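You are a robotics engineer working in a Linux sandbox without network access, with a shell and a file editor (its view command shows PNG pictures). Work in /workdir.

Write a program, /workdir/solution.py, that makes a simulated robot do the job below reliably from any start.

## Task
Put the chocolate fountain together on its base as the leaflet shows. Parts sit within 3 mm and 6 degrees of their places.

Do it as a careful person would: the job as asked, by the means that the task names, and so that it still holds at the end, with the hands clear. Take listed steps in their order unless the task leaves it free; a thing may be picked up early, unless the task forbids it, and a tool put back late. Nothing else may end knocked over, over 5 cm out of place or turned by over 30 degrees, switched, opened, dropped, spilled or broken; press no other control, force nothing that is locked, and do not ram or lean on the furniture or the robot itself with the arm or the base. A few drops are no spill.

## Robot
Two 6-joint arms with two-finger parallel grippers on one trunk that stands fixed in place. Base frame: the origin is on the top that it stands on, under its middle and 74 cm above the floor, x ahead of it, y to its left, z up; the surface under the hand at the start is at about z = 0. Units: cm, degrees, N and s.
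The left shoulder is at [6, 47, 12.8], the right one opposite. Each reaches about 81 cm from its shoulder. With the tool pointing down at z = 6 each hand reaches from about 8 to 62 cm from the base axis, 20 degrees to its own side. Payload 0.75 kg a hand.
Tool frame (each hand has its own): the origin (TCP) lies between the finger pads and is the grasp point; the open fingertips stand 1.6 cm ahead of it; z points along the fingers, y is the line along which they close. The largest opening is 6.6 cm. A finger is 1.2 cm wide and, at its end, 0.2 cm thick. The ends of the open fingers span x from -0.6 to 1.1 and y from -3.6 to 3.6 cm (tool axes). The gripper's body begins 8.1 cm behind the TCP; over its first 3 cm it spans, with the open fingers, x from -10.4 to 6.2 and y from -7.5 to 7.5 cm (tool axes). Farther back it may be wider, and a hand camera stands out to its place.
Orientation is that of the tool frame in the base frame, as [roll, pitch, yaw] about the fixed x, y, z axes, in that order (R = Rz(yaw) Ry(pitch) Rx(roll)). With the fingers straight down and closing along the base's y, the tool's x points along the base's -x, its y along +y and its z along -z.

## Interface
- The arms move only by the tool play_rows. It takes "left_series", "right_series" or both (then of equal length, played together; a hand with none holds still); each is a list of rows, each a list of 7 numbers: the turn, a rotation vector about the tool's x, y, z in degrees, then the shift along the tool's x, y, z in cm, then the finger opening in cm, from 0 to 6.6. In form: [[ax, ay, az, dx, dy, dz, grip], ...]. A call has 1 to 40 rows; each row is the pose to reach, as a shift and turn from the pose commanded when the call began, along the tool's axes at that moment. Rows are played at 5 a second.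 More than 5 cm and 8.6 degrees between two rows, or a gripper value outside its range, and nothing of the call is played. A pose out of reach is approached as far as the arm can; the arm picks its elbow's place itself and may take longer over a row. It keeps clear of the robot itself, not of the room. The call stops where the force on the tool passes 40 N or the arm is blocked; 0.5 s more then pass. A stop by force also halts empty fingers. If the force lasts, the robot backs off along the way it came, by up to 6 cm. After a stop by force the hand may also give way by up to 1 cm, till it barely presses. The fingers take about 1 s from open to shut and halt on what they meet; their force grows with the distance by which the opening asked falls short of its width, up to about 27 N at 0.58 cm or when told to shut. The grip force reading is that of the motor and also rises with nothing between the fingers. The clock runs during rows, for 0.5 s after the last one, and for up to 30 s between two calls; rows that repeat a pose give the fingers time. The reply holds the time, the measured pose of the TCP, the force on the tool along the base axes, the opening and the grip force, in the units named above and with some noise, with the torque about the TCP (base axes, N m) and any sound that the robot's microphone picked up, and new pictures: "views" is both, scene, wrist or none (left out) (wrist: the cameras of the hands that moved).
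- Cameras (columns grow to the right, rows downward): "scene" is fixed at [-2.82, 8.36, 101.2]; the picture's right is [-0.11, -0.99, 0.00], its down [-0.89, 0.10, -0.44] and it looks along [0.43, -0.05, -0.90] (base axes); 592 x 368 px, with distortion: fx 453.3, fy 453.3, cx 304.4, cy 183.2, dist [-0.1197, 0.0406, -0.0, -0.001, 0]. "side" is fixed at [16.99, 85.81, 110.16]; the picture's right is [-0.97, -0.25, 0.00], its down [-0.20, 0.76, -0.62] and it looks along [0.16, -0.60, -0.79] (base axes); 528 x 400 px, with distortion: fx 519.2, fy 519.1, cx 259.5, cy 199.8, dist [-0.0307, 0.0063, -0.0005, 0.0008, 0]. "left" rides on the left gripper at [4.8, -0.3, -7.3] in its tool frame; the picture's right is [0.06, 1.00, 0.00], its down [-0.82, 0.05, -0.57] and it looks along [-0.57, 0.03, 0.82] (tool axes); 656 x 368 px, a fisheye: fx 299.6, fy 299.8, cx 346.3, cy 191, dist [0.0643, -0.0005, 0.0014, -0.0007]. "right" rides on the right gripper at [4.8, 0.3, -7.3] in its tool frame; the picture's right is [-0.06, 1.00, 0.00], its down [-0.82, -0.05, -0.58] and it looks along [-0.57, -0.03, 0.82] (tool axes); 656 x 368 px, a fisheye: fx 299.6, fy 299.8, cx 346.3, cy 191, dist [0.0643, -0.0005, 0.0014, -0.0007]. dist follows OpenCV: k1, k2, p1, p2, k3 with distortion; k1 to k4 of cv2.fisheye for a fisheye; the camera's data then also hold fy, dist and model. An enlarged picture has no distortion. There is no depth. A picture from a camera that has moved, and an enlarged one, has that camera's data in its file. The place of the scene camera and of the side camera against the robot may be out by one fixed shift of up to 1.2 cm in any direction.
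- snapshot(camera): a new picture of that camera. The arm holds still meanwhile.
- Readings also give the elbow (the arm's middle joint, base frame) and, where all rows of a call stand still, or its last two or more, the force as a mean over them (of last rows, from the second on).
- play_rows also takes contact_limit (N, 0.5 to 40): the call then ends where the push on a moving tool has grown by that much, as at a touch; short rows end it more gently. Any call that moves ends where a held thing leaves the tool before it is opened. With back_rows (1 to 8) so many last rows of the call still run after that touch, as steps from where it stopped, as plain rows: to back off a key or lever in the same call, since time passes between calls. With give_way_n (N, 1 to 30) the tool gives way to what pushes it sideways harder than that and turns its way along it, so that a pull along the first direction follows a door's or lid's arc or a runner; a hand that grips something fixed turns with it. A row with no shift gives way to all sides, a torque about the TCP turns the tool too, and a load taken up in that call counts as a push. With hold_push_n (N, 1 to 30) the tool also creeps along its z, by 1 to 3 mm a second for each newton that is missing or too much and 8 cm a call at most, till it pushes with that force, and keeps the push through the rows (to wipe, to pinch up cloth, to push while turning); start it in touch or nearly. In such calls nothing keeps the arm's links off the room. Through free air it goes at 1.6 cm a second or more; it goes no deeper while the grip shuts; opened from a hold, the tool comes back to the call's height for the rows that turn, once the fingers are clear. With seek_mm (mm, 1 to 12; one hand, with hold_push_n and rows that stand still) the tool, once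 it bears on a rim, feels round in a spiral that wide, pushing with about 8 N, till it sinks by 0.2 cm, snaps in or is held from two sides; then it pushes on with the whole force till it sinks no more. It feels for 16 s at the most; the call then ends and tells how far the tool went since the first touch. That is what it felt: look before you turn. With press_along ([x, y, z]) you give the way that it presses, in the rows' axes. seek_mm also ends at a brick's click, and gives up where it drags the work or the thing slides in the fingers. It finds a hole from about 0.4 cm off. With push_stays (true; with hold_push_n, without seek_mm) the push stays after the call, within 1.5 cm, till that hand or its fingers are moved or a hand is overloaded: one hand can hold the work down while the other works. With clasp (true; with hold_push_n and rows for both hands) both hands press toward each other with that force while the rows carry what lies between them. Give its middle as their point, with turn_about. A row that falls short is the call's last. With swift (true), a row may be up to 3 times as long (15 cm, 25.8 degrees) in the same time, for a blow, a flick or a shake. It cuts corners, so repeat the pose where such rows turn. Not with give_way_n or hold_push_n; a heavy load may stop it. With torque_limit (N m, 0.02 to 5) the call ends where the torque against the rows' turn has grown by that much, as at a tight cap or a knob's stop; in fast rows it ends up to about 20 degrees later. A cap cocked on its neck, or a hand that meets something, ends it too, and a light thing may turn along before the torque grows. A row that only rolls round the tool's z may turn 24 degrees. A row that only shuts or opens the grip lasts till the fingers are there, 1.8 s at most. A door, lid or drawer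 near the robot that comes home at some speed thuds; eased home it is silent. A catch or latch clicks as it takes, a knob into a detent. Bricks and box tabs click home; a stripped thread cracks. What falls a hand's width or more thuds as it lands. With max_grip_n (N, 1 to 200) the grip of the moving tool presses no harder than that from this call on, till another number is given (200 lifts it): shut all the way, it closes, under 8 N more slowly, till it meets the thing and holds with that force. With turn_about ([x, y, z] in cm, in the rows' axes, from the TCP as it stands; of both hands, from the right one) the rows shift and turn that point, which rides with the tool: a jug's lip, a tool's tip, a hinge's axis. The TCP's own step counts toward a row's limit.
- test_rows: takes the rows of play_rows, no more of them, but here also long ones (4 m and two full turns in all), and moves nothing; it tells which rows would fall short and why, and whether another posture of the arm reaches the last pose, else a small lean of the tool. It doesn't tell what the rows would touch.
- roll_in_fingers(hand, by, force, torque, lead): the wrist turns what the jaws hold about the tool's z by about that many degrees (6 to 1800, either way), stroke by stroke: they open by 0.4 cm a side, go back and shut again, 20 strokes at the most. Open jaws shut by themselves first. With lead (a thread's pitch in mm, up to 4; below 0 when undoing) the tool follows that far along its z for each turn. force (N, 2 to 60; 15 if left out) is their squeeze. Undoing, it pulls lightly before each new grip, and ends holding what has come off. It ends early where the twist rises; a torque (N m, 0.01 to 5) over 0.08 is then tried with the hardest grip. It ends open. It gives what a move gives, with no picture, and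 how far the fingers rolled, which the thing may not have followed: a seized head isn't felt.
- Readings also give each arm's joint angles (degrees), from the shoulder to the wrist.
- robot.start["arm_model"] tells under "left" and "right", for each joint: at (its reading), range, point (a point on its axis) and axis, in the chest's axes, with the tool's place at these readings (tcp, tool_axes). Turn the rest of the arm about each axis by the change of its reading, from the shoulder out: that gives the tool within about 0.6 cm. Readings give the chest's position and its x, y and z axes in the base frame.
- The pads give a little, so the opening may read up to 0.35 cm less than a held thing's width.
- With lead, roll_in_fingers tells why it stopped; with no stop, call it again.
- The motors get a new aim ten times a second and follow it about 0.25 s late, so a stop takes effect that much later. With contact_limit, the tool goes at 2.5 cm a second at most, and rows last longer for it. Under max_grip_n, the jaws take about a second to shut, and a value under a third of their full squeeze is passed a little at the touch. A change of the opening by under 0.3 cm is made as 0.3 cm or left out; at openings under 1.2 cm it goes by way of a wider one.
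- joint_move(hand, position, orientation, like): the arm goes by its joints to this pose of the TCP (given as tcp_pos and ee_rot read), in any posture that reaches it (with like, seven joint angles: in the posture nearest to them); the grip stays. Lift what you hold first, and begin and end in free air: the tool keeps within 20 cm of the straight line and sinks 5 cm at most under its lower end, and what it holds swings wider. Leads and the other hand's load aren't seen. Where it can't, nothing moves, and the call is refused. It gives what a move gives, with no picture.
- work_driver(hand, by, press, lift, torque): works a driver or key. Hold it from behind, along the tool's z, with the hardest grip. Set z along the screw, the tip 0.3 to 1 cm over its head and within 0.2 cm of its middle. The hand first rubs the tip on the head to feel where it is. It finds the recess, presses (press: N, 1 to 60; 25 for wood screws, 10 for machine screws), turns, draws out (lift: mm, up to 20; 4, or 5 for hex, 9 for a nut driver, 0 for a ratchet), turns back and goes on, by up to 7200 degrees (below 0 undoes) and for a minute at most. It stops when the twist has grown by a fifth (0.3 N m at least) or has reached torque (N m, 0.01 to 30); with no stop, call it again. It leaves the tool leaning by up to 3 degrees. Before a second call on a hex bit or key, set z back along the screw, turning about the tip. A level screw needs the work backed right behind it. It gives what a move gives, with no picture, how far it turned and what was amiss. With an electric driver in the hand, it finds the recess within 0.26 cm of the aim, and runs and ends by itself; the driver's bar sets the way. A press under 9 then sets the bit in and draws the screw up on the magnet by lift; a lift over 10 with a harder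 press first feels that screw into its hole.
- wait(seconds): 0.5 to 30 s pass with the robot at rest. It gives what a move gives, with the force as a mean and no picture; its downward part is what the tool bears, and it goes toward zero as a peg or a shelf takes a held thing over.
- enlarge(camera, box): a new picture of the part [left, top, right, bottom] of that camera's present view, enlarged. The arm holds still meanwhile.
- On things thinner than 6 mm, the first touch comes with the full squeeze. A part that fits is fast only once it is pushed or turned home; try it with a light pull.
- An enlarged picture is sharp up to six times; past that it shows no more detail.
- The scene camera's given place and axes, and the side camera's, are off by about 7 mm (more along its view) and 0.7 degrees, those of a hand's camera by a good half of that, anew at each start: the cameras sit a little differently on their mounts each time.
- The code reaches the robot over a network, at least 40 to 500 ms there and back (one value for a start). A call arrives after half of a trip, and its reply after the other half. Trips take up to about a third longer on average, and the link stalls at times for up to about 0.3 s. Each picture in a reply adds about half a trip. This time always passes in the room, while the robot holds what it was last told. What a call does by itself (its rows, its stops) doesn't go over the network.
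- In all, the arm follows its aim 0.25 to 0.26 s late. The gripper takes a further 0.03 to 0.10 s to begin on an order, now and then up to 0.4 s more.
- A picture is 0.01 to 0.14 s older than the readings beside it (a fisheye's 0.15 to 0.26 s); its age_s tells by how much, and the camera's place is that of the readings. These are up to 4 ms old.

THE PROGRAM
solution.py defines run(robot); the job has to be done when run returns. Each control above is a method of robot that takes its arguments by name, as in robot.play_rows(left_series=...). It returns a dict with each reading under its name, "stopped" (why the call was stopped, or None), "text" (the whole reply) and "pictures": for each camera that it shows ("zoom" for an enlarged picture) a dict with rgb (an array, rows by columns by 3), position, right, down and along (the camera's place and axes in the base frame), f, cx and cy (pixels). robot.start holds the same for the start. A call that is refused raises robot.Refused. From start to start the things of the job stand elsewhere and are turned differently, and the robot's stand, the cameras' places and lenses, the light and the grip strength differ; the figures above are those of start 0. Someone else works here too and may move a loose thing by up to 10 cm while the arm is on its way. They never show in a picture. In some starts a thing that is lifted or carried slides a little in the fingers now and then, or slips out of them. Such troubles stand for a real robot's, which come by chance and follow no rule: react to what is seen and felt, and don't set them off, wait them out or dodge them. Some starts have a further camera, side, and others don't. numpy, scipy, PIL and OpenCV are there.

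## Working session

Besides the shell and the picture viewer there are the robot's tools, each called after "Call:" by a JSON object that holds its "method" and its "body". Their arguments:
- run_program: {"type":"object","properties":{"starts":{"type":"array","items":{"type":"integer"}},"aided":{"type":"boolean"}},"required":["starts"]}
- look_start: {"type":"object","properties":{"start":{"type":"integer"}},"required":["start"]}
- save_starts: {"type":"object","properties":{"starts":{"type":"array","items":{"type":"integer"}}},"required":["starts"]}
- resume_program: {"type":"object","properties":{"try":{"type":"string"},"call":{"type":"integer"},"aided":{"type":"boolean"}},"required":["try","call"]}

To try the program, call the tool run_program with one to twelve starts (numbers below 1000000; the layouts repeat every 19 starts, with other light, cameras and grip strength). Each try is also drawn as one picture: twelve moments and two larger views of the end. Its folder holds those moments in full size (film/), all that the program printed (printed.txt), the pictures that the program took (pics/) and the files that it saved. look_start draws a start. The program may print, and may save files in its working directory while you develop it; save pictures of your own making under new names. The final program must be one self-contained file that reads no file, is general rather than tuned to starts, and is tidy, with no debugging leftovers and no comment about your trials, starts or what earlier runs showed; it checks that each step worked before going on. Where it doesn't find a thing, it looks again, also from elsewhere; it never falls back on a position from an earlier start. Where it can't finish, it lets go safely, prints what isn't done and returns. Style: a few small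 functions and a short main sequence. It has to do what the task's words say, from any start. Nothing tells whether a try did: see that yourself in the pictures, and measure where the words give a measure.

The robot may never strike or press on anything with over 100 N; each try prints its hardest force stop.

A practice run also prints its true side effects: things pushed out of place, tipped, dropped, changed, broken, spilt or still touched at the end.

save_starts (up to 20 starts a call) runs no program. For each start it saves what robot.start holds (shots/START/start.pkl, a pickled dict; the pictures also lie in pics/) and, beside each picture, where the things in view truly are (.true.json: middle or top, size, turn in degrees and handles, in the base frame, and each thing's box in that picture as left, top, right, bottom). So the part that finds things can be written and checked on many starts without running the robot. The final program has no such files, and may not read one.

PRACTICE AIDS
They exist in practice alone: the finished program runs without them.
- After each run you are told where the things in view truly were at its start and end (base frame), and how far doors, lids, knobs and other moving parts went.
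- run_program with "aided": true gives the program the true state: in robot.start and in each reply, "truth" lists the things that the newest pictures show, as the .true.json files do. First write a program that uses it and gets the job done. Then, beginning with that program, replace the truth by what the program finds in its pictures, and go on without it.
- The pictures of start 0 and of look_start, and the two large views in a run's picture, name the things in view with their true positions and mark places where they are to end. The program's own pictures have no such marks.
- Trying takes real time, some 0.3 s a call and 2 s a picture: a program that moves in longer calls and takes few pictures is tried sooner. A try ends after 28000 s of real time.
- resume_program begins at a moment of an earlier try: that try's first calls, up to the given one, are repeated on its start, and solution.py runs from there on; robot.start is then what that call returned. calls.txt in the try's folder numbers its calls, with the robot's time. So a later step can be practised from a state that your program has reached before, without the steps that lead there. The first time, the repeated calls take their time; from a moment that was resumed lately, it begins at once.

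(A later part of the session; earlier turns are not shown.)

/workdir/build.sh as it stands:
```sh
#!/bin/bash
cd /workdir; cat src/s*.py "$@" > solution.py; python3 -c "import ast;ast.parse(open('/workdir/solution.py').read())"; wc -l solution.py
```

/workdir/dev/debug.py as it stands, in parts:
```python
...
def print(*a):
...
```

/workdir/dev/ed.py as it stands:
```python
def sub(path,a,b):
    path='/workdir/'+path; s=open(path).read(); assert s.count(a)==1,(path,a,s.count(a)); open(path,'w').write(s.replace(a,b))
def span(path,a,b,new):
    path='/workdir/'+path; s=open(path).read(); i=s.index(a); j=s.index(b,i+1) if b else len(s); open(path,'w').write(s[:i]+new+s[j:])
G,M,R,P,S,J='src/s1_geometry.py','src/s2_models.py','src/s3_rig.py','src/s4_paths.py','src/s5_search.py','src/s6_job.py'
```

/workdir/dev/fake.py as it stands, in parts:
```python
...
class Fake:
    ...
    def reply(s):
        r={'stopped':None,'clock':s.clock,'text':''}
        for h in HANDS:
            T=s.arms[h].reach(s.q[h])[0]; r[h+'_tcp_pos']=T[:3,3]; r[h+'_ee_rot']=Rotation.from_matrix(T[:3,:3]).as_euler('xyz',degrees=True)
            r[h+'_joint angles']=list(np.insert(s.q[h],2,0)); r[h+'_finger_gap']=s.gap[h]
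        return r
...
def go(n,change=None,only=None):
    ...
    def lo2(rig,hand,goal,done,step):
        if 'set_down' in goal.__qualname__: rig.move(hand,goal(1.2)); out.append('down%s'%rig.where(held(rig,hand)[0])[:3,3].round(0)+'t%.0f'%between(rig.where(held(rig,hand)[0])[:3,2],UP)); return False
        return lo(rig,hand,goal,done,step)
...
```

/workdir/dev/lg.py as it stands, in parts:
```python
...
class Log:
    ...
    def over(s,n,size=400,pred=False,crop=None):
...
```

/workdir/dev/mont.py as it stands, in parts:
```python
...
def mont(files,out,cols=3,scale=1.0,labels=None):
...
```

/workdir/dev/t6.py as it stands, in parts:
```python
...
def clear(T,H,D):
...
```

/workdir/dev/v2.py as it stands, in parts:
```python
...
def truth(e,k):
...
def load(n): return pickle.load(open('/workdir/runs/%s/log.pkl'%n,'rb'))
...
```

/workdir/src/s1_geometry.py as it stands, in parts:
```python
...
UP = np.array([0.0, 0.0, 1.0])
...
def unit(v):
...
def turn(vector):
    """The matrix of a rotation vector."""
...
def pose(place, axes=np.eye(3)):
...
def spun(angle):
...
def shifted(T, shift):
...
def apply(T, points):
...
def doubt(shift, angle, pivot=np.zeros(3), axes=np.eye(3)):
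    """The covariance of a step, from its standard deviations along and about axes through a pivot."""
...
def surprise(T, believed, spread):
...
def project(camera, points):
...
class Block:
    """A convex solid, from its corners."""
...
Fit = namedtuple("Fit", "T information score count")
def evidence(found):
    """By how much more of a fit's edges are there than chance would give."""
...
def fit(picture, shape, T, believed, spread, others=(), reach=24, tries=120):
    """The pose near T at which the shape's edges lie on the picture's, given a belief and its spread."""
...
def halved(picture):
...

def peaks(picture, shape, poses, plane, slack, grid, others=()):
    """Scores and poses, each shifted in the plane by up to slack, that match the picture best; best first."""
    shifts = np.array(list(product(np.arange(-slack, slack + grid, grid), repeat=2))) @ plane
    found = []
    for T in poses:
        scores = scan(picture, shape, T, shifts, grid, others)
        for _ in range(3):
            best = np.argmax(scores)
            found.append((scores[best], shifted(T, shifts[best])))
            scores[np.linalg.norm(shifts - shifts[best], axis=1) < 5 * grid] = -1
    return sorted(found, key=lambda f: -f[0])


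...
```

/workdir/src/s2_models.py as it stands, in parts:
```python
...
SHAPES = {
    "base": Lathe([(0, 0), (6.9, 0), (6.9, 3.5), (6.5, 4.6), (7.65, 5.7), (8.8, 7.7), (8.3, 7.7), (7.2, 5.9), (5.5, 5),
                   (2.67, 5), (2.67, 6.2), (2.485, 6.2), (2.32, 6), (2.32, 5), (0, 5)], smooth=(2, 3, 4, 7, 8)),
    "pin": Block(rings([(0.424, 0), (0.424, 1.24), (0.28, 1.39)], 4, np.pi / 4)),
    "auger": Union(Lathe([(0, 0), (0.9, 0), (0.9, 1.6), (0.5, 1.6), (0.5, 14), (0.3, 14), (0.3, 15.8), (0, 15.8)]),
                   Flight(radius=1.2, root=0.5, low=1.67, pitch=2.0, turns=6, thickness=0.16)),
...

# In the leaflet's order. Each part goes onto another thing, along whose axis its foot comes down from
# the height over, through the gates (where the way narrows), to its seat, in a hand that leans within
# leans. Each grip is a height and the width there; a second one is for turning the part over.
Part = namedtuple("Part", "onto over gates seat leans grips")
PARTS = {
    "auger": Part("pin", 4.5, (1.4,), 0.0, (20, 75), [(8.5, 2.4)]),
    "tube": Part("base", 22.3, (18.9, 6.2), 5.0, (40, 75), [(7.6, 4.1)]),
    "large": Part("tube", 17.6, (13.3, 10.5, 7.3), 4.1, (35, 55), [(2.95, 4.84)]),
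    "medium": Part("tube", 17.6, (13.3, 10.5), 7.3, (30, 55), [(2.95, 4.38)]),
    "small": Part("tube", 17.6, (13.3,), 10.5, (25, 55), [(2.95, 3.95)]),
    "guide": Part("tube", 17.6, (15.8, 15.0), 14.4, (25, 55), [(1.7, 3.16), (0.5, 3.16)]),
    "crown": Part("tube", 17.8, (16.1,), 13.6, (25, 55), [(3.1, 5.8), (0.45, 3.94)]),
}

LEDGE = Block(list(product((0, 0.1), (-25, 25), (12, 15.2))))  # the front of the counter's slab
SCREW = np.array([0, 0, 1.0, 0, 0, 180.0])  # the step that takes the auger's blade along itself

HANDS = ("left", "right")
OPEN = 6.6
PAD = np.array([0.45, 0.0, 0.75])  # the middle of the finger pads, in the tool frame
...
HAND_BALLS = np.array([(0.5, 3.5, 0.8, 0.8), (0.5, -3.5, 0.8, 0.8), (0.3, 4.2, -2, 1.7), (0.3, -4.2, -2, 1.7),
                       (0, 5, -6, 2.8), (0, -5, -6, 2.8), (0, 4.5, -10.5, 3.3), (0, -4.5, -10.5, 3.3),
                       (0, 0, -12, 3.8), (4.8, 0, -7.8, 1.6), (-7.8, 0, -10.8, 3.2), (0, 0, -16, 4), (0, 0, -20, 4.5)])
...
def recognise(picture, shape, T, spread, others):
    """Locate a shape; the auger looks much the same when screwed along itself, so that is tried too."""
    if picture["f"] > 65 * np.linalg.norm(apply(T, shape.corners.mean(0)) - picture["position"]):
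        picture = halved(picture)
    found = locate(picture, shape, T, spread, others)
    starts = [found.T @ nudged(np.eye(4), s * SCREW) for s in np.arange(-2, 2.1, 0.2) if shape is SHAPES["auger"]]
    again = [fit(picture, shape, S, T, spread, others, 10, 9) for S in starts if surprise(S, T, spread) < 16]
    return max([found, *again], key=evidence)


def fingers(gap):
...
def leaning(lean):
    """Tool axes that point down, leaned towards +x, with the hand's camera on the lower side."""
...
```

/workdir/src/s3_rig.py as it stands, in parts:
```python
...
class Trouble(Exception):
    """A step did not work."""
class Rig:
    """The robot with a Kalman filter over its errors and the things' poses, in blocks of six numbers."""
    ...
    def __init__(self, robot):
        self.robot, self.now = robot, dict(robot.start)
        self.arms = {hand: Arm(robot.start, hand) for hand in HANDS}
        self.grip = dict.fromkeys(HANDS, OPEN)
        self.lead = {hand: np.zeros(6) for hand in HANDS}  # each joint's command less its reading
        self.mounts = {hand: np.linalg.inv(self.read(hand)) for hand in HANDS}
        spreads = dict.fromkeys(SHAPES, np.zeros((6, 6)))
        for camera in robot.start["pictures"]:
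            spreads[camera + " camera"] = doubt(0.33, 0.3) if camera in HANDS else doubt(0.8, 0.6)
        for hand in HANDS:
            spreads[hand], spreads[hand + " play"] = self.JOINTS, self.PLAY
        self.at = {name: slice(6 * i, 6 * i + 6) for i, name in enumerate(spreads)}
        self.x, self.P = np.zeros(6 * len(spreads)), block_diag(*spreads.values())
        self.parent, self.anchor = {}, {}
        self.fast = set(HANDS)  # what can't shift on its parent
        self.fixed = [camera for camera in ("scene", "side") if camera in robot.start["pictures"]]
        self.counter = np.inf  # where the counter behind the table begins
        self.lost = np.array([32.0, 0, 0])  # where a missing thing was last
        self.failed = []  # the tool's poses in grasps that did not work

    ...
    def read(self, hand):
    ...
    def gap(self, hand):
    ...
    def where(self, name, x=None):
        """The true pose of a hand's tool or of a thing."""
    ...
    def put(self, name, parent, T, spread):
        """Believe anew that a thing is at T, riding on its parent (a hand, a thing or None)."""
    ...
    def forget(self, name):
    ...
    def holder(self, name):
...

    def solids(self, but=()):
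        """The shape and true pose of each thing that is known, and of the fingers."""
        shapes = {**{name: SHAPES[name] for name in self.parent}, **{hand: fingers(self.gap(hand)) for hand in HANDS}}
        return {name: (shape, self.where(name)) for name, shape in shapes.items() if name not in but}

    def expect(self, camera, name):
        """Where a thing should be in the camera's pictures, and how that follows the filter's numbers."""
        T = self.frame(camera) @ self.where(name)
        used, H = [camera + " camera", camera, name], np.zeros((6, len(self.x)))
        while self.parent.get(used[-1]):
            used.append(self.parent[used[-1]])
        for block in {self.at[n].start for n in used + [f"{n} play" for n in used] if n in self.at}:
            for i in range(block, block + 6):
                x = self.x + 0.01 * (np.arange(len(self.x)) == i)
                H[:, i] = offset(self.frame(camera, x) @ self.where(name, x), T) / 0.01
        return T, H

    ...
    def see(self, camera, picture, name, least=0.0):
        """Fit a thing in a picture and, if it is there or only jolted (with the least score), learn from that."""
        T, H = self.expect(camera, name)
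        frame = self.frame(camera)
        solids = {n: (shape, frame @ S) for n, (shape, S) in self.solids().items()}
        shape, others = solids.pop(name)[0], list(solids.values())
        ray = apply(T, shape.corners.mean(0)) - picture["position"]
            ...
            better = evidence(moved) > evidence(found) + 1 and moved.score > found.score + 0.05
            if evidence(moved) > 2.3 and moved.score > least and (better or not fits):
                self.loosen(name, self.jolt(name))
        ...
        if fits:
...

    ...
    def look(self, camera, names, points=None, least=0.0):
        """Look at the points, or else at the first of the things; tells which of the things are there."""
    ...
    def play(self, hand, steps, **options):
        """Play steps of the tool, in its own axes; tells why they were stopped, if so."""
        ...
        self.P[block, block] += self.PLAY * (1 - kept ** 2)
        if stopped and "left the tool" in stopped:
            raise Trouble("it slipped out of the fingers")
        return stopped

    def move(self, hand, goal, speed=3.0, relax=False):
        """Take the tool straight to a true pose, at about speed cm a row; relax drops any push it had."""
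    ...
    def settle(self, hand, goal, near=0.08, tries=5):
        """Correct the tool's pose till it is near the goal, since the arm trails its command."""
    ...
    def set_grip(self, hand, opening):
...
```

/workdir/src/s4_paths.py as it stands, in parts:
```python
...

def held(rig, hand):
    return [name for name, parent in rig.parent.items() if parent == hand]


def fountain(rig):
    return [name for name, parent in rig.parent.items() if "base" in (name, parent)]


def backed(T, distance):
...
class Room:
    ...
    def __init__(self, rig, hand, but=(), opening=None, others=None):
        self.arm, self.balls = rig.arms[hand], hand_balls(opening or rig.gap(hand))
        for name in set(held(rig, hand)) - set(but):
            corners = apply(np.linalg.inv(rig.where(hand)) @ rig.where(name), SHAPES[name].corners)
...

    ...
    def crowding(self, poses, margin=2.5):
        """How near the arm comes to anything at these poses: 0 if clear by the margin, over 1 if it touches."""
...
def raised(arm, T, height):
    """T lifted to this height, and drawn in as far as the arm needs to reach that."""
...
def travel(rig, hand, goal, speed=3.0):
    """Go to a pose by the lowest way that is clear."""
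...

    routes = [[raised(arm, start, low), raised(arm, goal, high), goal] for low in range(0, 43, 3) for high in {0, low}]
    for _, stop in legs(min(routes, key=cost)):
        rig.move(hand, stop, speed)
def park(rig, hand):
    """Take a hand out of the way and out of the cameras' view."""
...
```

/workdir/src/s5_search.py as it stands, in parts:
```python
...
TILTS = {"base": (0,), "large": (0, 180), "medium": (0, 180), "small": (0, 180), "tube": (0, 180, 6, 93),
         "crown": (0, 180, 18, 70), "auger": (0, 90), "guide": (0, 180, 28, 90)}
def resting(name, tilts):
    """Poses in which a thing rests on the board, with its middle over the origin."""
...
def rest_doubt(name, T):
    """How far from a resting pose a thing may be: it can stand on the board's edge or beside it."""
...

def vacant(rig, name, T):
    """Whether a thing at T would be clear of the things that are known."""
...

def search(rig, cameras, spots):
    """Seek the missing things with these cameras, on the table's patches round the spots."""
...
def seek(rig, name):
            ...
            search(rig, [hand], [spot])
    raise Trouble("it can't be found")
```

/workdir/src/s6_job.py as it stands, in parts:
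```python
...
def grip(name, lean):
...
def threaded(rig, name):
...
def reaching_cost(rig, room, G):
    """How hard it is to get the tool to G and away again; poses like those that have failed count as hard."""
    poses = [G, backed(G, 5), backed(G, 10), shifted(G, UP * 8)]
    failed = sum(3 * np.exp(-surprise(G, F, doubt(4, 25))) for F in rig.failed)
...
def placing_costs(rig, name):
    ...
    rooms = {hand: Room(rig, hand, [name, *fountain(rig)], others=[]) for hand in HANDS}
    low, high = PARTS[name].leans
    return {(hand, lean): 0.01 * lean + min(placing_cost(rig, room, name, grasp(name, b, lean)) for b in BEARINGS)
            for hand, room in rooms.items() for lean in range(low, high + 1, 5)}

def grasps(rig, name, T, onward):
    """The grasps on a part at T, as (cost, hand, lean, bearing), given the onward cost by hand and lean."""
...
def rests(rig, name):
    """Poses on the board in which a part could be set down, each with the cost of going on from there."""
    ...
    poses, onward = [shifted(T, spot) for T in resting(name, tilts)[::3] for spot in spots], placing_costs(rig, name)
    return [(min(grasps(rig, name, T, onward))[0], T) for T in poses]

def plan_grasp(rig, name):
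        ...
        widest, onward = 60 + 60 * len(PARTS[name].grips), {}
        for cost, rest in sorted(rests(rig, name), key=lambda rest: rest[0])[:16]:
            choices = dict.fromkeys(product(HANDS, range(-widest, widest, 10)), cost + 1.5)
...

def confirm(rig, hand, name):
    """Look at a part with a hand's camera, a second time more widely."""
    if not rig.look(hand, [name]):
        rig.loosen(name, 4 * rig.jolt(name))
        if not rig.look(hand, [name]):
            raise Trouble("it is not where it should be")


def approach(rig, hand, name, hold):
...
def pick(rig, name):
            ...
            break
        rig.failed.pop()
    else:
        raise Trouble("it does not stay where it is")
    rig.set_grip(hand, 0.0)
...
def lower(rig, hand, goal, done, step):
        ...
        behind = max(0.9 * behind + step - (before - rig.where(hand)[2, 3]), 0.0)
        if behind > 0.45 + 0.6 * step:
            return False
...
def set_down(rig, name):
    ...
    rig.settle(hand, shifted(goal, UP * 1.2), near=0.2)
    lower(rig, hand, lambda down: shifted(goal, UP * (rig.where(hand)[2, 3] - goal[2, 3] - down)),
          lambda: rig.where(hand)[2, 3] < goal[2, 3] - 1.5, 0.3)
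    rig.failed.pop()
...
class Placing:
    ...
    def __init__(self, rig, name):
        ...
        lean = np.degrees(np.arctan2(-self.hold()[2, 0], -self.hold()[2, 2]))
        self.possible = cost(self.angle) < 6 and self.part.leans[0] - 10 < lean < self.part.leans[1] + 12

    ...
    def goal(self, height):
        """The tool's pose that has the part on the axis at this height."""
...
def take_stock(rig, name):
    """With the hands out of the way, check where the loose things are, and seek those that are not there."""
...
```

```bash
cd /workdir/dev; cp -r ../src ../src_011; python3 - <<'E'
from ed import *
# models
span(M,"# In the leaflet's order.","LEDGE =",'''# In the leaflet's order. Each part goes onto another thing, along whose axis its foot comes down from
# the height over, through the gates (where the way narrows), to its seat, in a hand that leans by at
# least lean. Each grip is a height and the width there; a second one is for turning the part over.
Part = namedtuple("Part", "onto over gates seat lean grips")
PARTS = {
    "auger": Part("pin", 4.5, (1.4,), 0.0, 20, [(8.5, 2.4)]),
    "tube": Part("base", 22.3, (18.9, 6.2), 5.0, 40, [(7.6, 4.1)]),
    "large": Part("tube", 17.6, (13.3, 10.5, 7.3), 4.1, 35, [(2.95, 4.84)]),
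    "medium": Part("tube", 17.6, (13.3, 10.5), 7.3, 30, [(2.95, 4.38)]),
    "small": Part("tube", 17.6, (13.3,), 10.5, 25, [(2.95, 3.95)]),
    "guide": Part("tube", 17.6, (15.8, 15.0), 14.4, 25, [(1.7, 3.16), (0.5, 3.16)]),
    "crown": Part("tube", 17.8, (16.1,), 13.6, 25, [(3.1, 5.8), (0.45, 3.94)]),
}

SLAB = Block(list(product((0, 60), (-45, 60), (12, 15.2))))  # the top of the counter behind the table
''')
sub(M,"  # the front of the counter's slab","  # its front")
sub(M,'''    if picture["f"] > 65 * np.linalg.norm(apply(T, shape.corners.mean(0)) - picture["position"]):
        picture = halved(picture)
    found''','''    picture = reduced(picture, apply(T, shape.corners.mean(0)), 65)
    found''')
sub(G,'''def peaks(''','''def reduced(picture, point, density):
    """The picture, halved till it has at most so many pixels a cm at the point."""
    while picture["f"] > density * np.linalg.norm(point - picture["position"]):
        picture = halved(picture)
    return picture


def peaks(''')
# rig
sub(R,"self.counter = np.inf  # where the counter behind the table begins","self.counter = 100.0  # where the counter behind the table begins")
sub(R,"        self.failed = []","        self.phantoms = []  # where things seemed to be from afar, but were not\n        self.failed = []")
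span(R,"    def solids(","    def expect(",'''    def held(self, hand):
        return [name for name, parent in self.parent.items() if parent == hand]

    def solids(self, but=()):
        """The shape and true pose of each thing that is known, of the fingers and of the counter."""
        shapes = {**{name: SHAPES[name] for name in self.parent}, **{hand: fingers(self.gap(hand)) for hand in HANDS}}
        solids = {name: (shape, self.where(name)) for name, shape in shapes.items() if name not in but}
        return dict(solids, counter=(SLAB, pose([self.counter, 0, 0])))

''')
sub(R,"if evidence(moved) > 2.3 and moved.score > least and (better or not fits):","if evidence(moved) > 2.3 and moved.score > least and moved.count > 0.6 * found.count and (better or not fits):")
sub(R,'''"left the tool" in stopped:
''','''"left the tool" in stopped:
            for name in self.held(hand):
                self.forget(name)
''')
# paths
span(P,"def held(","def fountain(","")
sub(P,"set(held(rig, hand))","set(rig.held(hand))")
sub(P,'''    routes = [[raised(arm, start, low), raised(arm, goal, high), goal] for low in range(0, 43, 3) for high in {0, low}]
''','''    exits = [start, backed(start, 7)][:1 + (room.crowding([start]) > 0.1)]
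    routes = [[out, raised(arm, out, low), raised(arm, goal, high), goal] for out in exits for low in range(0, 43, 3) for high in {0, low}]
''')
# search
span(S,"def vacant(","def search(",'''def plausible(rig, name, T, camera):
    """Whether a thing could be at T: before the counter, clear of the known things, and no phantom."""
    middle = apply(T, SHAPES[name].corners.mean(0))
    for known in rig.parent:
        x, y, z = apply(np.linalg.inv(rig.where(known)), middle)
        radius, _, height = SHAPES[known].corners.max(0)
        if np.hypot(x, y) < radius + 0.5 and -1 < z < height + 8:
            return False
    phantom = camera in rig.fixed and any(np.linalg.norm(middle - place) < 2 for place in rig.phantoms)
    return middle[0] < rig.counter + 1 and not phantom


def best_match(rig, name, camera, views, poses, slack):
    """The fit and the resting pose that match best in any view; each view is a spot and its picture."""
    shape, frame, found = SHAPES[name], rig.frame(camera), []
    others = [(shape, frame @ S) for shape, S in rig.solids().values()]
    for spot, picture in views:
        picture = reduced(picture, spot, 36)
        count = int(np.ceil(8 * slack / np.linalg.norm(spot - picture["position"])))
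        cells = np.array(list(product(*[(np.arange(count) * 2 + 1) / count - 1] * 2, [0]))) * slack + spot
        trials = [frame @ shifted(T, cell) for T in poses for cell in cells]
        grid = max(slack / 30, 0.12)
        found += [(*peak, picture) for peak in peaks(picture, shape, trials, frame[:3, :2].T, slack / count, grid, others[-1:])]
    found = [f for f in sorted(found, key=lambda f: -f[0])[:200] if plausible(rig, name, np.linalg.inv(frame) @ f[1], camera)]
    fits = [(fit(picture, shape, T, T, rest_doubt(name, T) + doubt(0.8, 0.5), others), np.linalg.inv(frame) @ T)
            for _, T, picture in found[:12]]
    return max(fits, key=lambda f: evidence(f[0]), default=(Fit(None, None, 0, 0), None))


def find(rig, name, camera, views):
    """Seek a thing in the views, then make sure of it and of how it rests in a closer picture."""
    for tilts in dict.fromkeys([TILTS[name][:2], TILTS[name]]):
        found, T = best_match(rig, name, camera, views, resting(name, tilts), 10.5)
        if found.score < 0.36:
            continue
        rough = np.linalg.inv(rig.frame(camera)) @ found.T
        corners = apply(rough, SHAPES[name].corners)
        spot, picture = corners.mean(0) * [1, 1, 0], rig.picture(camera, corners, 2.5)
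        poses = resting(name, TILTS[name]) + [shifted(rough, -spot)] * (camera in HANDS and name != "base")
        found, T = best_match(rig, name, camera, [(spot, picture)] * bool(picture), poses, 2.5)
        if found.score > 0.5:
            rig.put(name, None, T, rest_doubt(name, T))
            if rig.see(camera, picture, name):
                return True
            rig.forget(name)
    return False


''')
sub(S,'''    raise Trouble("it can't be found")''','''    rig.phantoms.clear()
    raise Trouble("it can't be found")''')
# job
sub(J,"poses = [G, backed(G, 5), backed(G, 10), shifted(G, UP * 8)]","poses = [G, backed(G, 5), backed(G, 10), shifted(G, UP * 3)]")
sub(J,"    low, high = PARTS[name].leans\n","")
sub(J,"for lean in range(low, high + 1, 5)}","for lean in range(PARTS[name].lean, 76, 5)}")
sub(J,"self.part.leans[0] - 10 < lean < self.part.leans[1] + 12","self.part.lean - 10 < lean < 85")
sub(J,"return [(min(grasps(rig, name, T, onward))[0], T) for T in poses]","return [(min(grasps(rig, name, T, onward))[0] + 2 * (T[2, 2] < 0.9), T) for T in poses]")
sub(J,"sorted(rests(rig, name), key=lambda rest: rest[0])[:16]","sorted(rests(rig, name), key=lambda rest: rest[0])[:22]")
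sub(J,'''        confirm(rig, hand, name)
        if surprise(''','''        if not rig.look(hand, [name]):
            rig.phantoms.append(apply(planned, SHAPES[name].corners.mean(0)))
            rig.forget(name)
            rig.move(hand, backed(rig.where(hand), 9 - distance), speed=1.5)
            raise Trouble("it is not where it was seen")
        if surprise(''')
sub(J,'''    rig.failed.pop()
    rig.put(name, hand,''','''    rig.failed.pop()
    rig.phantoms.clear()
    rig.put(name, hand,''')
sub(J,"        if behind > 0.45 + 0.6 * step:","        if behind > 0.45 + 0.6 * step or rig.now[hand + \"_wrist_force\"][2] > 14:")
sub(J,"(rig.where(hand)[2, 3] - goal[2, 3] - down)),\n          lambda: rig.where(hand)[2, 3] < goal[2, 3] - 1.5, 0.3)","(rig.where(hand)[2, 3] - goal[2, 3] - down)),\n          lambda: rig.where(hand)[2, 3] < goal[2, 3] - 1.2 or rig.now[hand + \"_wrist_force\"][2] > 7, 0.3)")
s=open('fake.py').read().replace("held(rig,hand)","rig.held(hand)").replace("r[h+'_finger_gap']=s.gap[h]","r[h+'_finger_gap']=s.gap[h]; r[h+'_wrist_force']=[0,0,0]"); open('fake.py','w').write(s)
E
grep -n "held(" ../src/*.py; grep -n "confirm(" ../src/*.py; (python3 fake.py 0 5 9 > /tmp/f1.txt 2>&1 &  python3 fake.py 11 13 18 > /tmp/f2.txt 2>&1; wait); cat /tmp/f1.txt /tmp/f2.txt
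```

```text
../src/s3_rig.py:95:    def held(self, hand):
../src/s3_rig.py:201:            for name in self.held(hand):
../src/s4_paths.py:31:        for name in set(rig.held(hand)) - set(but):
../src/s6_job.py:94:def confirm(rig, hand, name):
../src/s6_job.py:140:    confirm(rig, hand, name)
../src/s6_job.py:216:            confirm(rig, self.hand, self.name)
0 386 |aug L20 c0.2 |tub R55 c2.0 |lar L35 c0.4 |med R45 c1.3 |sma R50 c1.0 |gui L30 c0.3 |cro L25 c0.2
5 390 |aug L20 c0.2 |tub L45 c0.5 |lar L35 c0.4 |med R45 c1.3 |sma R50 c0.9 |gui L45 c3.0  j5:18 |cro L25 c0.3
9 384 |aug L20 c0.2 |tub R55 c1.8 |lar L35 c0.4 |med R45 c1.0 |sma R45 c0.8 |gui L30 c0.3 |cro L30 c0.3
14.399971723556519
11 399 |aug L20 c0.2 |tub L45 c0.5 |lar L35 c1.4 |med R35 c0.5 |sma R40 c0.5 |gui L45 c1.8 |cro R40 c0.4
13 391 |aug L20 c0.2 |tub L50 c0.6 |lar L35 c0.4 |med R35 c0.5 |sma R40 c0.5 |gui L30 c1.3  j5:19 |cro R40 c0.5
18 390 |aug L20 c0.2 |tub R45 c1.2 |lar L35 c0.4 |med R40 c0.8 |sma R45 c0.5 |gui L30 c2.1 |cro R45 c0.6
14.469127655029297
```

```bash
cd /workdir; cat > dev/drop.py <<'E'


# ================================================================ development: let parts fall, to try the recovery
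_place=place; _DROPS={}
def place(rig,name):
    if not _DROPS:
        r=np.random.default_rng(int(abs(sum(rig.robot.start['left_joint angles'])*1000))+_SEED)
        _DROPS.update({n:None for n in PARTS}); _DROPS.update({str(n):float(r.choice(_HEIGHTS)) for n in r.choice(_WHICH,_COUNT,replace=False)})
    h=_DROPS[name]; hand=rig.holder(name)
    if h is None or threaded(rig,name): return _place(rig,name)
    _DROPS[name]=None
    rig.move(hand,raised(rig.arms[hand],rig.where(hand),rig.where(hand)[2,3]+h),2.0)
    rig.grip[hand]=OPEN; rig.play(hand,np.zeros((2,6))); rig.move(hand,backed(rig.where(hand),2)); rig.grip[hand]=0.0; rig.forget(name)
    raise Trouble('LET GO at %d'%h)
E
echo '_SEED=0; _WHICH=["auger","tube","guide","crown"]; _COUNT=2; _HEIGHTS=[4,10,18]' > /tmp/cfg.py; ./build.sh dev/debug.py dev/drop.py /tmp/cfg.py
```

```text
1434 solution.py
```

Call:
{"method": "run_program", "body": {"starts": [21,23,27,33], "aided": true}}

```text
start 21: the program ran to its end; ended at 1087 s after 647 calls; force stops 0; side effects: none; picture: runs/014_start21/film.png
truly, at the start (base frame, cm): chocolate fountain base middle [34.5, 9.9, 4.9], turned -88.0 degrees; fountain auger middle [39.0, 25.0, 8.9], turned -88.0 degrees; fountain tube middle [41.6, -5.7, 8.5], turned 105.0 degrees; large fountain tier middle [40.5, 37.0, 2.6], turned -15.0 degrees; medium fountain tier middle [28.8, -18.3, 2.6], turned -88.0 degrees; small fountain tier middle [46.2, -23.1, 2.6], turned -22.0 degrees; auger guide middle [33.3, 23.3, 1.9], turned -120.0 degrees; fountain crown middle [22.8, 25.9, 2.8], turned 27.0 degrees; blue parts board middle [33.5, 9.8, 1.2], turned -88.0 degrees; fountain leaflet middle [67.2, 19.4, 28.6], turned -84.0 degrees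; waffle iron lid middle [72.0, -9.9, 24.2], turned to -0.0 degrees (shut 0.0, open 100.0); waffle iron middle [72.0, -11.6, 18.9], turned 180.0 degrees; waffle iron cord middle [68.0, -27.0, 16.9]; waffle iron plug middle [69.0, -32.3, 24.3], turned 180.0 degrees
truly, at the end (base frame, cm): chocolate fountain base middle [34.5, 9.9, 4.9], turned -88.0 degrees; fountain auger middle [34.4, 9.9, 13.9], turned -180.0 degrees; fountain tube middle [34.5, 9.8, 13.5], turned 106.0 degrees; large fountain tier middle [34.5, 9.8, 11.7], turned -29.0 degrees; medium fountain tier middle [34.5, 9.8, 14.9], turned -87.0 degrees; small fountain tier middle [34.5, 9.8, 18.1], turned 52.0 degrees; auger guide middle [34.5, 9.8, 21.3], turned -117.0 degrees; fountain crown middle [34.5, 9.8, 21.4], turned 33.0 degrees
truly, parts that move: waffle iron lid turns from 0 (shut) to 100 (open) degrees: -0 at the start, -0 to -0 on the way, -0 at the end; top baking drawer slides from 0 (shut) to 392 (open) mm: 0 at the start, 0 to 0 on the way, 0 at the end; waffle iron dial turns from 0 (shut) to 90 (open) degrees: 0 at the start, 0 to 0 on the way, 0 at the end
91 Trouble with the auger: LET GO at 10.
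524 Trouble with the guide: LET GO at 10.
647 The fountain is assembled.
647 calls 647 pics 297 cpu 159 clock 1086.8

start 23: the program ran to its end; ended at 793 s after 619 calls; force stops 0; side effects: none; picture: runs/014_start23/film.png
truly, at the start (base frame, cm): chocolate fountain base middle [36.6, 4.5, 4.9], turned -93.0 degrees; fountain auger middle [42.4, 19.3, 8.9], turned -93.0 degrees; fountain tube middle [41.6, -16.0, 8.5], turned 156.0 degrees; large fountain tier middle [22.5, 25.6, 2.4], turned -16.0 degrees; medium fountain tier middle [28.7, -23.1, 2.6], turned -93.0 degrees; small fountain tier middle [41.4, -28.9, 2.6], turned 143.0 degrees; auger guide middle [36.4, 22.3, 1.9], turned -177.0 degrees; fountain crown middle [26.0, -10.5, 2.8], turned 108.0 degrees; blue parts board middle [35.6, 4.6, 1.2], turned -93.0 degrees; fountain leaflet middle [66.8, 16.4, 28.6], turned -98.0 degrees; waffle iron cord middle [68.0, -32.0, 16.9]; waffle iron lid middle [72.0, -14.8, 24.2], turned to -0.0 degrees (shut 0.0, open 100.0); waffle iron middle [72.0, -16.5, 18.9], turned 180.0 degrees; waffle iron plug middle [69.0, -37.3, 24.3], turned 180.0 degrees
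truly, at the end (base frame, cm): chocolate fountain base middle [36.6, 4.5, 4.9], turned -93.0 degrees; fountain auger middle [36.7, 4.5, 13.9], turned 177.0 degrees; fountain tube middle [36.7, 4.5, 13.5], turned 170.0 degrees; large fountain tier middle [36.7, 4.5, 11.7], turned 0.0 degrees; medium fountain tier middle [36.7, 4.6, 14.9], turned -48.0 degrees; small fountain tier middle [36.7, 4.6, 18.1], turned -157.0 degrees; auger guide middle [36.7, 4.5, 21.3], turned -160.0 degrees; fountain crown middle [36.7, 4.6, 21.4], turned 77.0 degrees
truly, parts that move: waffle iron lid turns from 0 (shut) to 100 (open) degrees: -0 at the start, -0 to -0 on the way, -0 at the end; waffle iron dial turns from 0 (shut) to 90 (open) degrees: 0 at the start, 0 to 0 on the way, 0 at the end; top baking drawer slides from 0 (shut) to 392 (open) mm: 0 at the start, 0 to 0 on the way, 0 at the end
366 Trouble with the small: it is not where it was seen.
449 Trouble with the guide: LET GO at 10.
546 Trouble with the crown: LET GO at 18.
619 The fountain is assembled.
619 calls 619 pics 302 cpu 153 clock 792.7

start 27: the program ran to its end; ended at 920 s after 595 calls; force stops 0; side effects: none; picture: runs/014_start27/film.png
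truly, at the start (base frame, cm): chocolate fountain base middle [36.0, 0.0, 4.9], turned -88.0 degrees; fountain auger middle [40.4, 15.2, 8.9], turned -88.0 degrees; fountain tube middle [47.1, -15.9, 8.5], turned 136.0 degrees; large fountain tier middle [38.7, 29.4, 2.6], turned -137.0 degrees; medium fountain tier middle [30.3, -30.8, 2.6], turned 172.0 degrees; small fountain tier middle [42.3, -26.4, 2.6], turned 78.0 degrees; auger guide middle [33.2, 15.1, 1.9], turned -110.0 degrees; fountain crown middle [25.6, -17.0, 2.8], turned -172.0 degrees; blue parts board middle [35.0, 0.0, 1.2], turned -88.0 degrees; fountain leaflet middle [63.4, 18.6, 28.6], turned -92.0 degrees; waffle iron cord middle [68.0, -32.0, 16.9]; waffle iron plug middle [69.0, -37.3, 24.3], turned 180.0 degrees; waffle iron lid middle [72.0, -14.9, 24.2], turned to -0.0 degrees (shut 0.0, open 100.0); waffle iron middle [72.0, -16.6, 18.9], turned 180.0 degrees
truly, at the end (base frame, cm): chocolate fountain base middle [36.0, 0.0, 4.9], turned -88.0 degrees; fountain auger middle [36.0, 0.0, 13.9], turned -88.0 degrees; fountain tube middle [36.1, 0.0, 13.5], turned 166.0 degrees; large fountain tier middle [36.1, 0.0, 11.7], turned 164.0 degrees; medium fountain tier middle [36.1, 0.0, 14.9], turned 172.0 degrees; small fountain tier middle [36.1, 0.0, 18.1], turned 79.0 degrees; auger guide middle [36.1, 0.0, 21.3], turned -72.0 degrees; fountain crown middle [36.1, 0.0, 21.4], turned -145.0 degrees
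truly, parts that move: waffle iron lid turns from 0 (shut) to 100 (open) degrees: -0 at the start, -0 to -0 on the way, -0 at the end; waffle iron dial turns from 0 (shut) to 90 (open) degrees: 0 at the start, 0 to 0 on the way, 0 at the end; top baking drawer slides from 0 (shut) to 392 (open) mm: 0 at the start, 0 to 0 on the way, 0 at the end
430 Trouble with the guide: LET GO at 10.
526 Trouble with the crown: LET GO at 10.
595 The fountain is assembled.
595 calls 595 pics 270 cpu 143 clock 920.3

start 33: the program ran to its end; ended at 355 s after 258 calls; force stops 0; side effects: fountain tube is still touched; picture: runs/014_start33/film.png
truly, at the start (base frame, cm): chocolate fountain base middle [33.2, 0.6, 4.9], turned -89.0 degrees; fountain auger middle [38.0, 15.7, 8.9], turned -89.0 degrees; fountain tube middle [28.1, -16.7, 8.5], turned -120.0 degrees; large fountain tier middle [20.3, 32.0, 2.6], turned 130.0 degrees; medium fountain tier middle [25.1, -32.5, 2.6], turned 173.0 degrees; small fountain tier middle [37.7, -27.5, 2.6], turned -89.0 degrees; auger guide middle [32.7, 19.2, 1.9], turned 166.0 degrees; fountain crown middle [19.5, -14.1, 2.8], turned -142.0 degrees; blue parts board middle [32.2, 0.6, 1.2], turned -89.0 degrees; fountain leaflet middle [60.5, 17.2, 28.6], turned -86.0 degrees; waffle iron cord middle [63.0, -32.0, 16.9]; waffle iron plug middle [64.0, -37.3, 24.3], turned 180.0 degrees; waffle iron middle [67.0, -16.5, 18.9], turned 180.0 degrees; waffle iron lid middle [67.0, -14.8, 24.2], turned to -0.0 degrees (shut 0.0, open 100.0); waffle iron dial middle [72.8, -6.3, 18.9], turned to 0.0 degrees (shut 0.0, open 90.0)
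truly, at the end (base frame, cm): chocolate fountain base middle [33.2, 0.6, 4.9], turned -89.0 degrees; fountain auger middle [33.2, 0.6, 13.9], turned 177.0 degrees; fountain tube middle [-0.7, -9.6, 2.1], turned -28.0 degrees; large fountain tier middle [20.3, 32.0, 2.6], turned 130.0 degrees; medium fountain tier middle [25.3, -33.0, 2.6], turned 175.0 degrees; small fountain tier middle [37.7, -27.5, 2.6], turned -89.0 degrees; auger guide middle [32.7, 19.2, 1.9], turned 166.0 degrees; fountain crown middle [17.2, -10.1, 2.5], turned -129.0 degrees; waffle iron plug middle [64.0, -37.3, 24.3], turned 180.0 degrees
truly, parts that move: waffle iron lid turns from 0 (shut) to 100 (open) degrees: -0 at the start, -0 to -0 on the way, -0 at the end; waffle iron dial turns from 0 (shut) to 90 (open) degrees: 0 at the start, 0 to 0 on the way, 0 at the end; top baking drawer slides from 0 (shut) to 392 (open) mm: 0 at the start, 0 to 0 on the way, 0 at the end
130 Trouble with the tube: LET GO at 18.
178 Trouble with the tube: no hand can get at it.
186 Trouble with the tube: no hand can get at it.
194 Trouble with the tube: no hand can get at it.
202 Trouble with the tube: no hand can get at it.
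210 Trouble with the tube: no hand can get at it.
218 Trouble with the tube: no hand can get at it.
226 Trouble with the tube: no hand can get at it.
234 Trouble with the tube: no hand can get at it.
242 Trouble with the tube: no hand can get at it.
250 Trouble with the tube: no hand can get at it.
258 Trouble with the tube: no hand can get at it.
258 Not put on: tube, large, medium, small, guide, crown
258 calls 258 pics 196 cpu 186 clock 201.8
```

```bash
cd /workdir/dev; cat > t8.py <<'E'
from lg import *
for run in sorted(glob.glob('/workdir/runs/%s*/log.pkl'%sys.argv[1])):
    g=Log(run); print(run.split('/')[-2]); want=None
    for e in g.L:
        if e['kind']=='say' and 'Trouble' in e['text']:
            nm=e['text'].split()[3][:-1]
            t=next((truth(c,nm) for c in g.L if c['kind']=='call' and c['n']>e['n']+3 and truth(c,nm)),None)
            s='  %d %s'%(e['n'],e['text'][17:70]),t and (t['centre'],t['tilt'])
            if s[0][6:]!=want: print(*s)
            want=s[0][6:]
        if e['kind']=='call' and e['stack'].endswith('set_down/release/set_grip'): print('  %d set down'%e['n'])
        if e['kind']=='call' and e['stack'].endswith('feel'): print('  %d feel'%e['n'],[n for n,p in e['parent'].items() if p in HANDS])
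        if e['kind']=='call' and e.get('stopped') and 'left the tool' not in e['stopped'] and e['call']=='play_rows': print('  %d %s %s'%(e['n'],e['stack'][-40:],e['stopped'][:80]))
E
python3 t8.py 014; cd ..; python3 - <<'E'
import cv2
im=cv2.imread('runs/014_start33/film.png'); cv2.imwrite('view/c5_e.png',im[600:])
E
```

```text
014_start21
  91 auger: LET GO at 10. ([30.0, 30.1, 2.2], 90)
  142 set down
  524 guide: LET GO at 10. ([33.0, 23.5, 1.9], 0)
014_start23
  366 small: it is not where it was seen. ([36.7, -21.4, 2.6], 0)
  449 guide: LET GO at 10. ([35.8, 22.2, 1.9], 0)
  546 crown: LET GO at 18. ([24.0, -6.2, 2.8], 0)
014_start27
  430 guide: LET GO at 10. ([33.5, 15.0, 1.9], 0)
  526 crown: LET GO at 10. ([25.5, -17.2, 2.8], 0)
014_start33
  130 tube: LET GO at 18. ([-0.5, -9.8, 2.2], 94)
  178 tube: no hand can get at it. ([-0.5, -9.8, 2.2], 94)
```

View /workdir/view/c5_e.png

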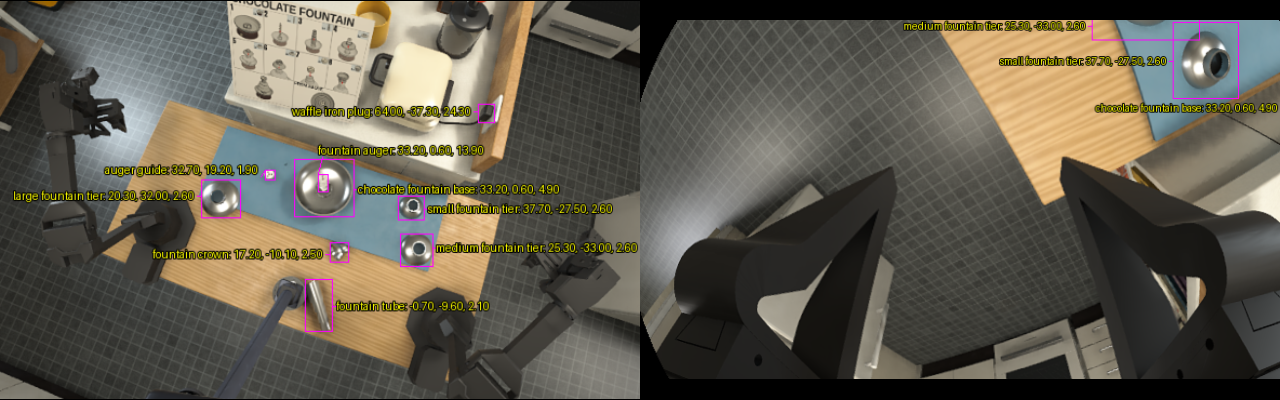

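```bash
cd /workdir; cat > dev/e6.py <<'E'


def run(robot):
    import pickle
    rig = Rig(robot); out=[]
    for hand in HANDS: rig.see(hand, dict(robot.start["pictures"][hand]), hand)
    take_stock(rig,'auger')
    print(rig.counter, rig.where('guide')[:3,2:].T)
    rig.set_grip('right',4.4)
    T=pose([30,-12,16.],turn(UP*60)@leaning(10))
    travel(rig,'right',T)
    for spin in (0,-45,-90):
      with suppress(Trouble):
        rig.move('right',T@spun(spin))
        if spin==0:
            ax=turn(UP*-120)@leaning(65); eye=np.array([4.8,0,-7.3]); focus=apply(T,[0,0,-8])
            travel(rig,'left',pose(focus-ax@(eye+34*(turn([0,-24,0])@UP)),ax))
        p=rig.picture('left',apply(rig.where('right'),HAND_BALLS[:,:3]),3); out.append((p,rig.frame('left'),rig.where('right'),rig.gap('right')))
    pickle.dump([({k:v for k,v in o[0].items() if isinstance(k,str)},*o[1:]) for o in out],open('out.pkl','wb'))
    park(rig,'right')
    B=rig.where('base')[:3,3]
    ax=turn(UP*-90)@leaning(15); 
    ax=turn([0,-20,0])@ax
    G=pose(B+[-8.3,0,7.0]-ax@PAD,ax); rig.grip['left']=3.0
    travel(rig,'left',backed(G,6)); rig.look('left',['base']); rig.move('left',G,1.0); rig.settle('left',G,0.2)
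    rig.set_grip('left',0.0); print('gap',rig.gap('left'))
    for k in range(6):
        rig.move('left',shifted(G,[-0.5*(k+1),0,0]),0.3); print(rig.where('left')[:3,3].round(2),rig.now['left_wrist_force'])
        if abs(rig.now['left_wrist_force'][0])>18: break
    rig.move('left',rig.where('left'),relax=True); rig.set_grip('left',3.0); rig.move('left',backed(rig.where('left'),7))
    park(rig,'left')
E
./build.sh dev/e6.py
```

```text
1392 solution.py
```

Call:
{"method": "run_program", "body": {"starts": [10], "aided": true}}

```text
start 10: the program ran to its end; ended at 132 s after 97 calls; force stops 0; side effects: none; picture: runs/015_start10/film.png
truly, at the start (base frame, cm): chocolate fountain base middle [37.5, 7.7, 4.9], turned -90.0 degrees; fountain auger middle [42.6, 22.7, 8.9], turned -90.0 degrees; fountain tube middle [44.0, -13.4, 8.5], turned -53.0 degrees; large fountain tier middle [28.0, 38.8, 2.6], turned -114.0 degrees; medium fountain tier middle [29.6, -22.9, 2.6], turned -73.0 degrees; small fountain tier middle [41.5, -27.0, 2.6], turned -90.0 degrees; auger guide middle [50.7, 8.5, 1.4], turned -81.0 degrees; fountain crown middle [21.7, -6.6, 2.3], turned -124.0 degrees; blue parts board middle [36.5, 7.7, 1.2], turned -90.0 degrees; fountain leaflet middle [64.6, 23.5, 28.6], turned -85.0 degrees; waffle iron cord middle [68.0, -27.0, 16.9]; waffle iron plug middle [69.0, -32.3, 24.3], turned 180.0 degrees; waffle iron lid middle [72.0, -9.9, 24.2], turned to -0.0 degrees (shut 0.0, open 100.0); waffle iron middle [72.0, -11.6, 18.9], turned 180.0 degrees
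truly, at the end (base frame, cm): chocolate fountain base middle [34.5, 7.8, 4.9], turned -90.0 degrees; fountain auger middle [42.6, 22.7, 8.9], turned -90.0 degrees; fountain tube middle [44.0, -13.4, 8.5], turned -53.0 degrees; large fountain tier middle [28.0, 38.8, 2.6], turned -114.0 degrees; medium fountain tier middle [29.6, -22.9, 2.6], turned -73.0 degrees; small fountain tier middle [41.5, -27.0, 2.6], turned -90.0 degrees; auger guide middle [50.7, 8.5, 1.4], turned -80.0 degrees; fountain crown middle [21.7, -6.6, 2.3], turned -124.0 degrees
truly, parts that move: waffle iron lid turns from 0 (shut) to 100 (open) degrees: -0 at the start, -0 to -0 on the way, -0 at the end; top baking drawer slides from 0 (shut) to 392 (open) mm: 0 at the start, 0 to 0 on the way, 0 at the end
52.187008760017406 [[ 7.20536862e-02  1.07467567e-02  9.97342857e-01]
 [ 5.55496971e+01 -2.48143758e+01  1.01575165e+00]]
gap 0.41
[28.59  7.86  8.87] [6.2, -5.6, -5.1]
[28.31  8.12  8.86] [7.6, -6.4, -5.8]
[27.34  8.05  8.87] [7.2, -3.8, -3.4]
[26.77  7.99  8.89] [8.8, -3.2, -3.1]
[25.93  7.7   8.94] [7.9, -2.2, -6.1]
[25.68  7.73  8.94] [8.2, -2.9, -3.2]
```

```bash
cd /workdir/dev; cat > t3.py <<'E'
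from v2 import *
O=pickle.load(open('/workdir/runs/015_start10/out.pkl','rb')); print(len(O))
ims=[]
for p,fr,T,gap in O:
    im=p['rgb'][...,::-1].copy(); im=np.clip((im/255.)**.55*255,0,255).astype(np.uint8); s=1.; S=fr@T
    v=S[:3,:3].T@unit(apply(S,[0,0,-8])-p['position']); k=0 if abs(v[0])<abs(v[1]) else 1
    for a in range(-10,11,2):
        for z in range(-20,3,2):
            q=np.zeros(3); q[k]=a; q[2]=z; u=project(p,apply(S,q)); cv2.circle(im,(int(u[0]),int(u[1])),3 if (a==0 or z in(0,-10)) else 1,(0,0,255) if a<=0 else (255,0,0),-1)
    print(v,np.linalg.norm(apply(S,[0,0,-8])-p['position']),im.shape); ims.append(im)
mont(ims,'/workdir/view/c5_f.png',3,1)
E
python3 t3.py
```

```text
3
[ 0.975 -0.007 -0.224] 34.097953699422746 (656, 656, 3)
[ 0.696  0.695 -0.183] 33.97260334338968 (656, 656, 3)
[-0.001  0.981 -0.194] 33.95418132343085 (656, 656, 3)
```

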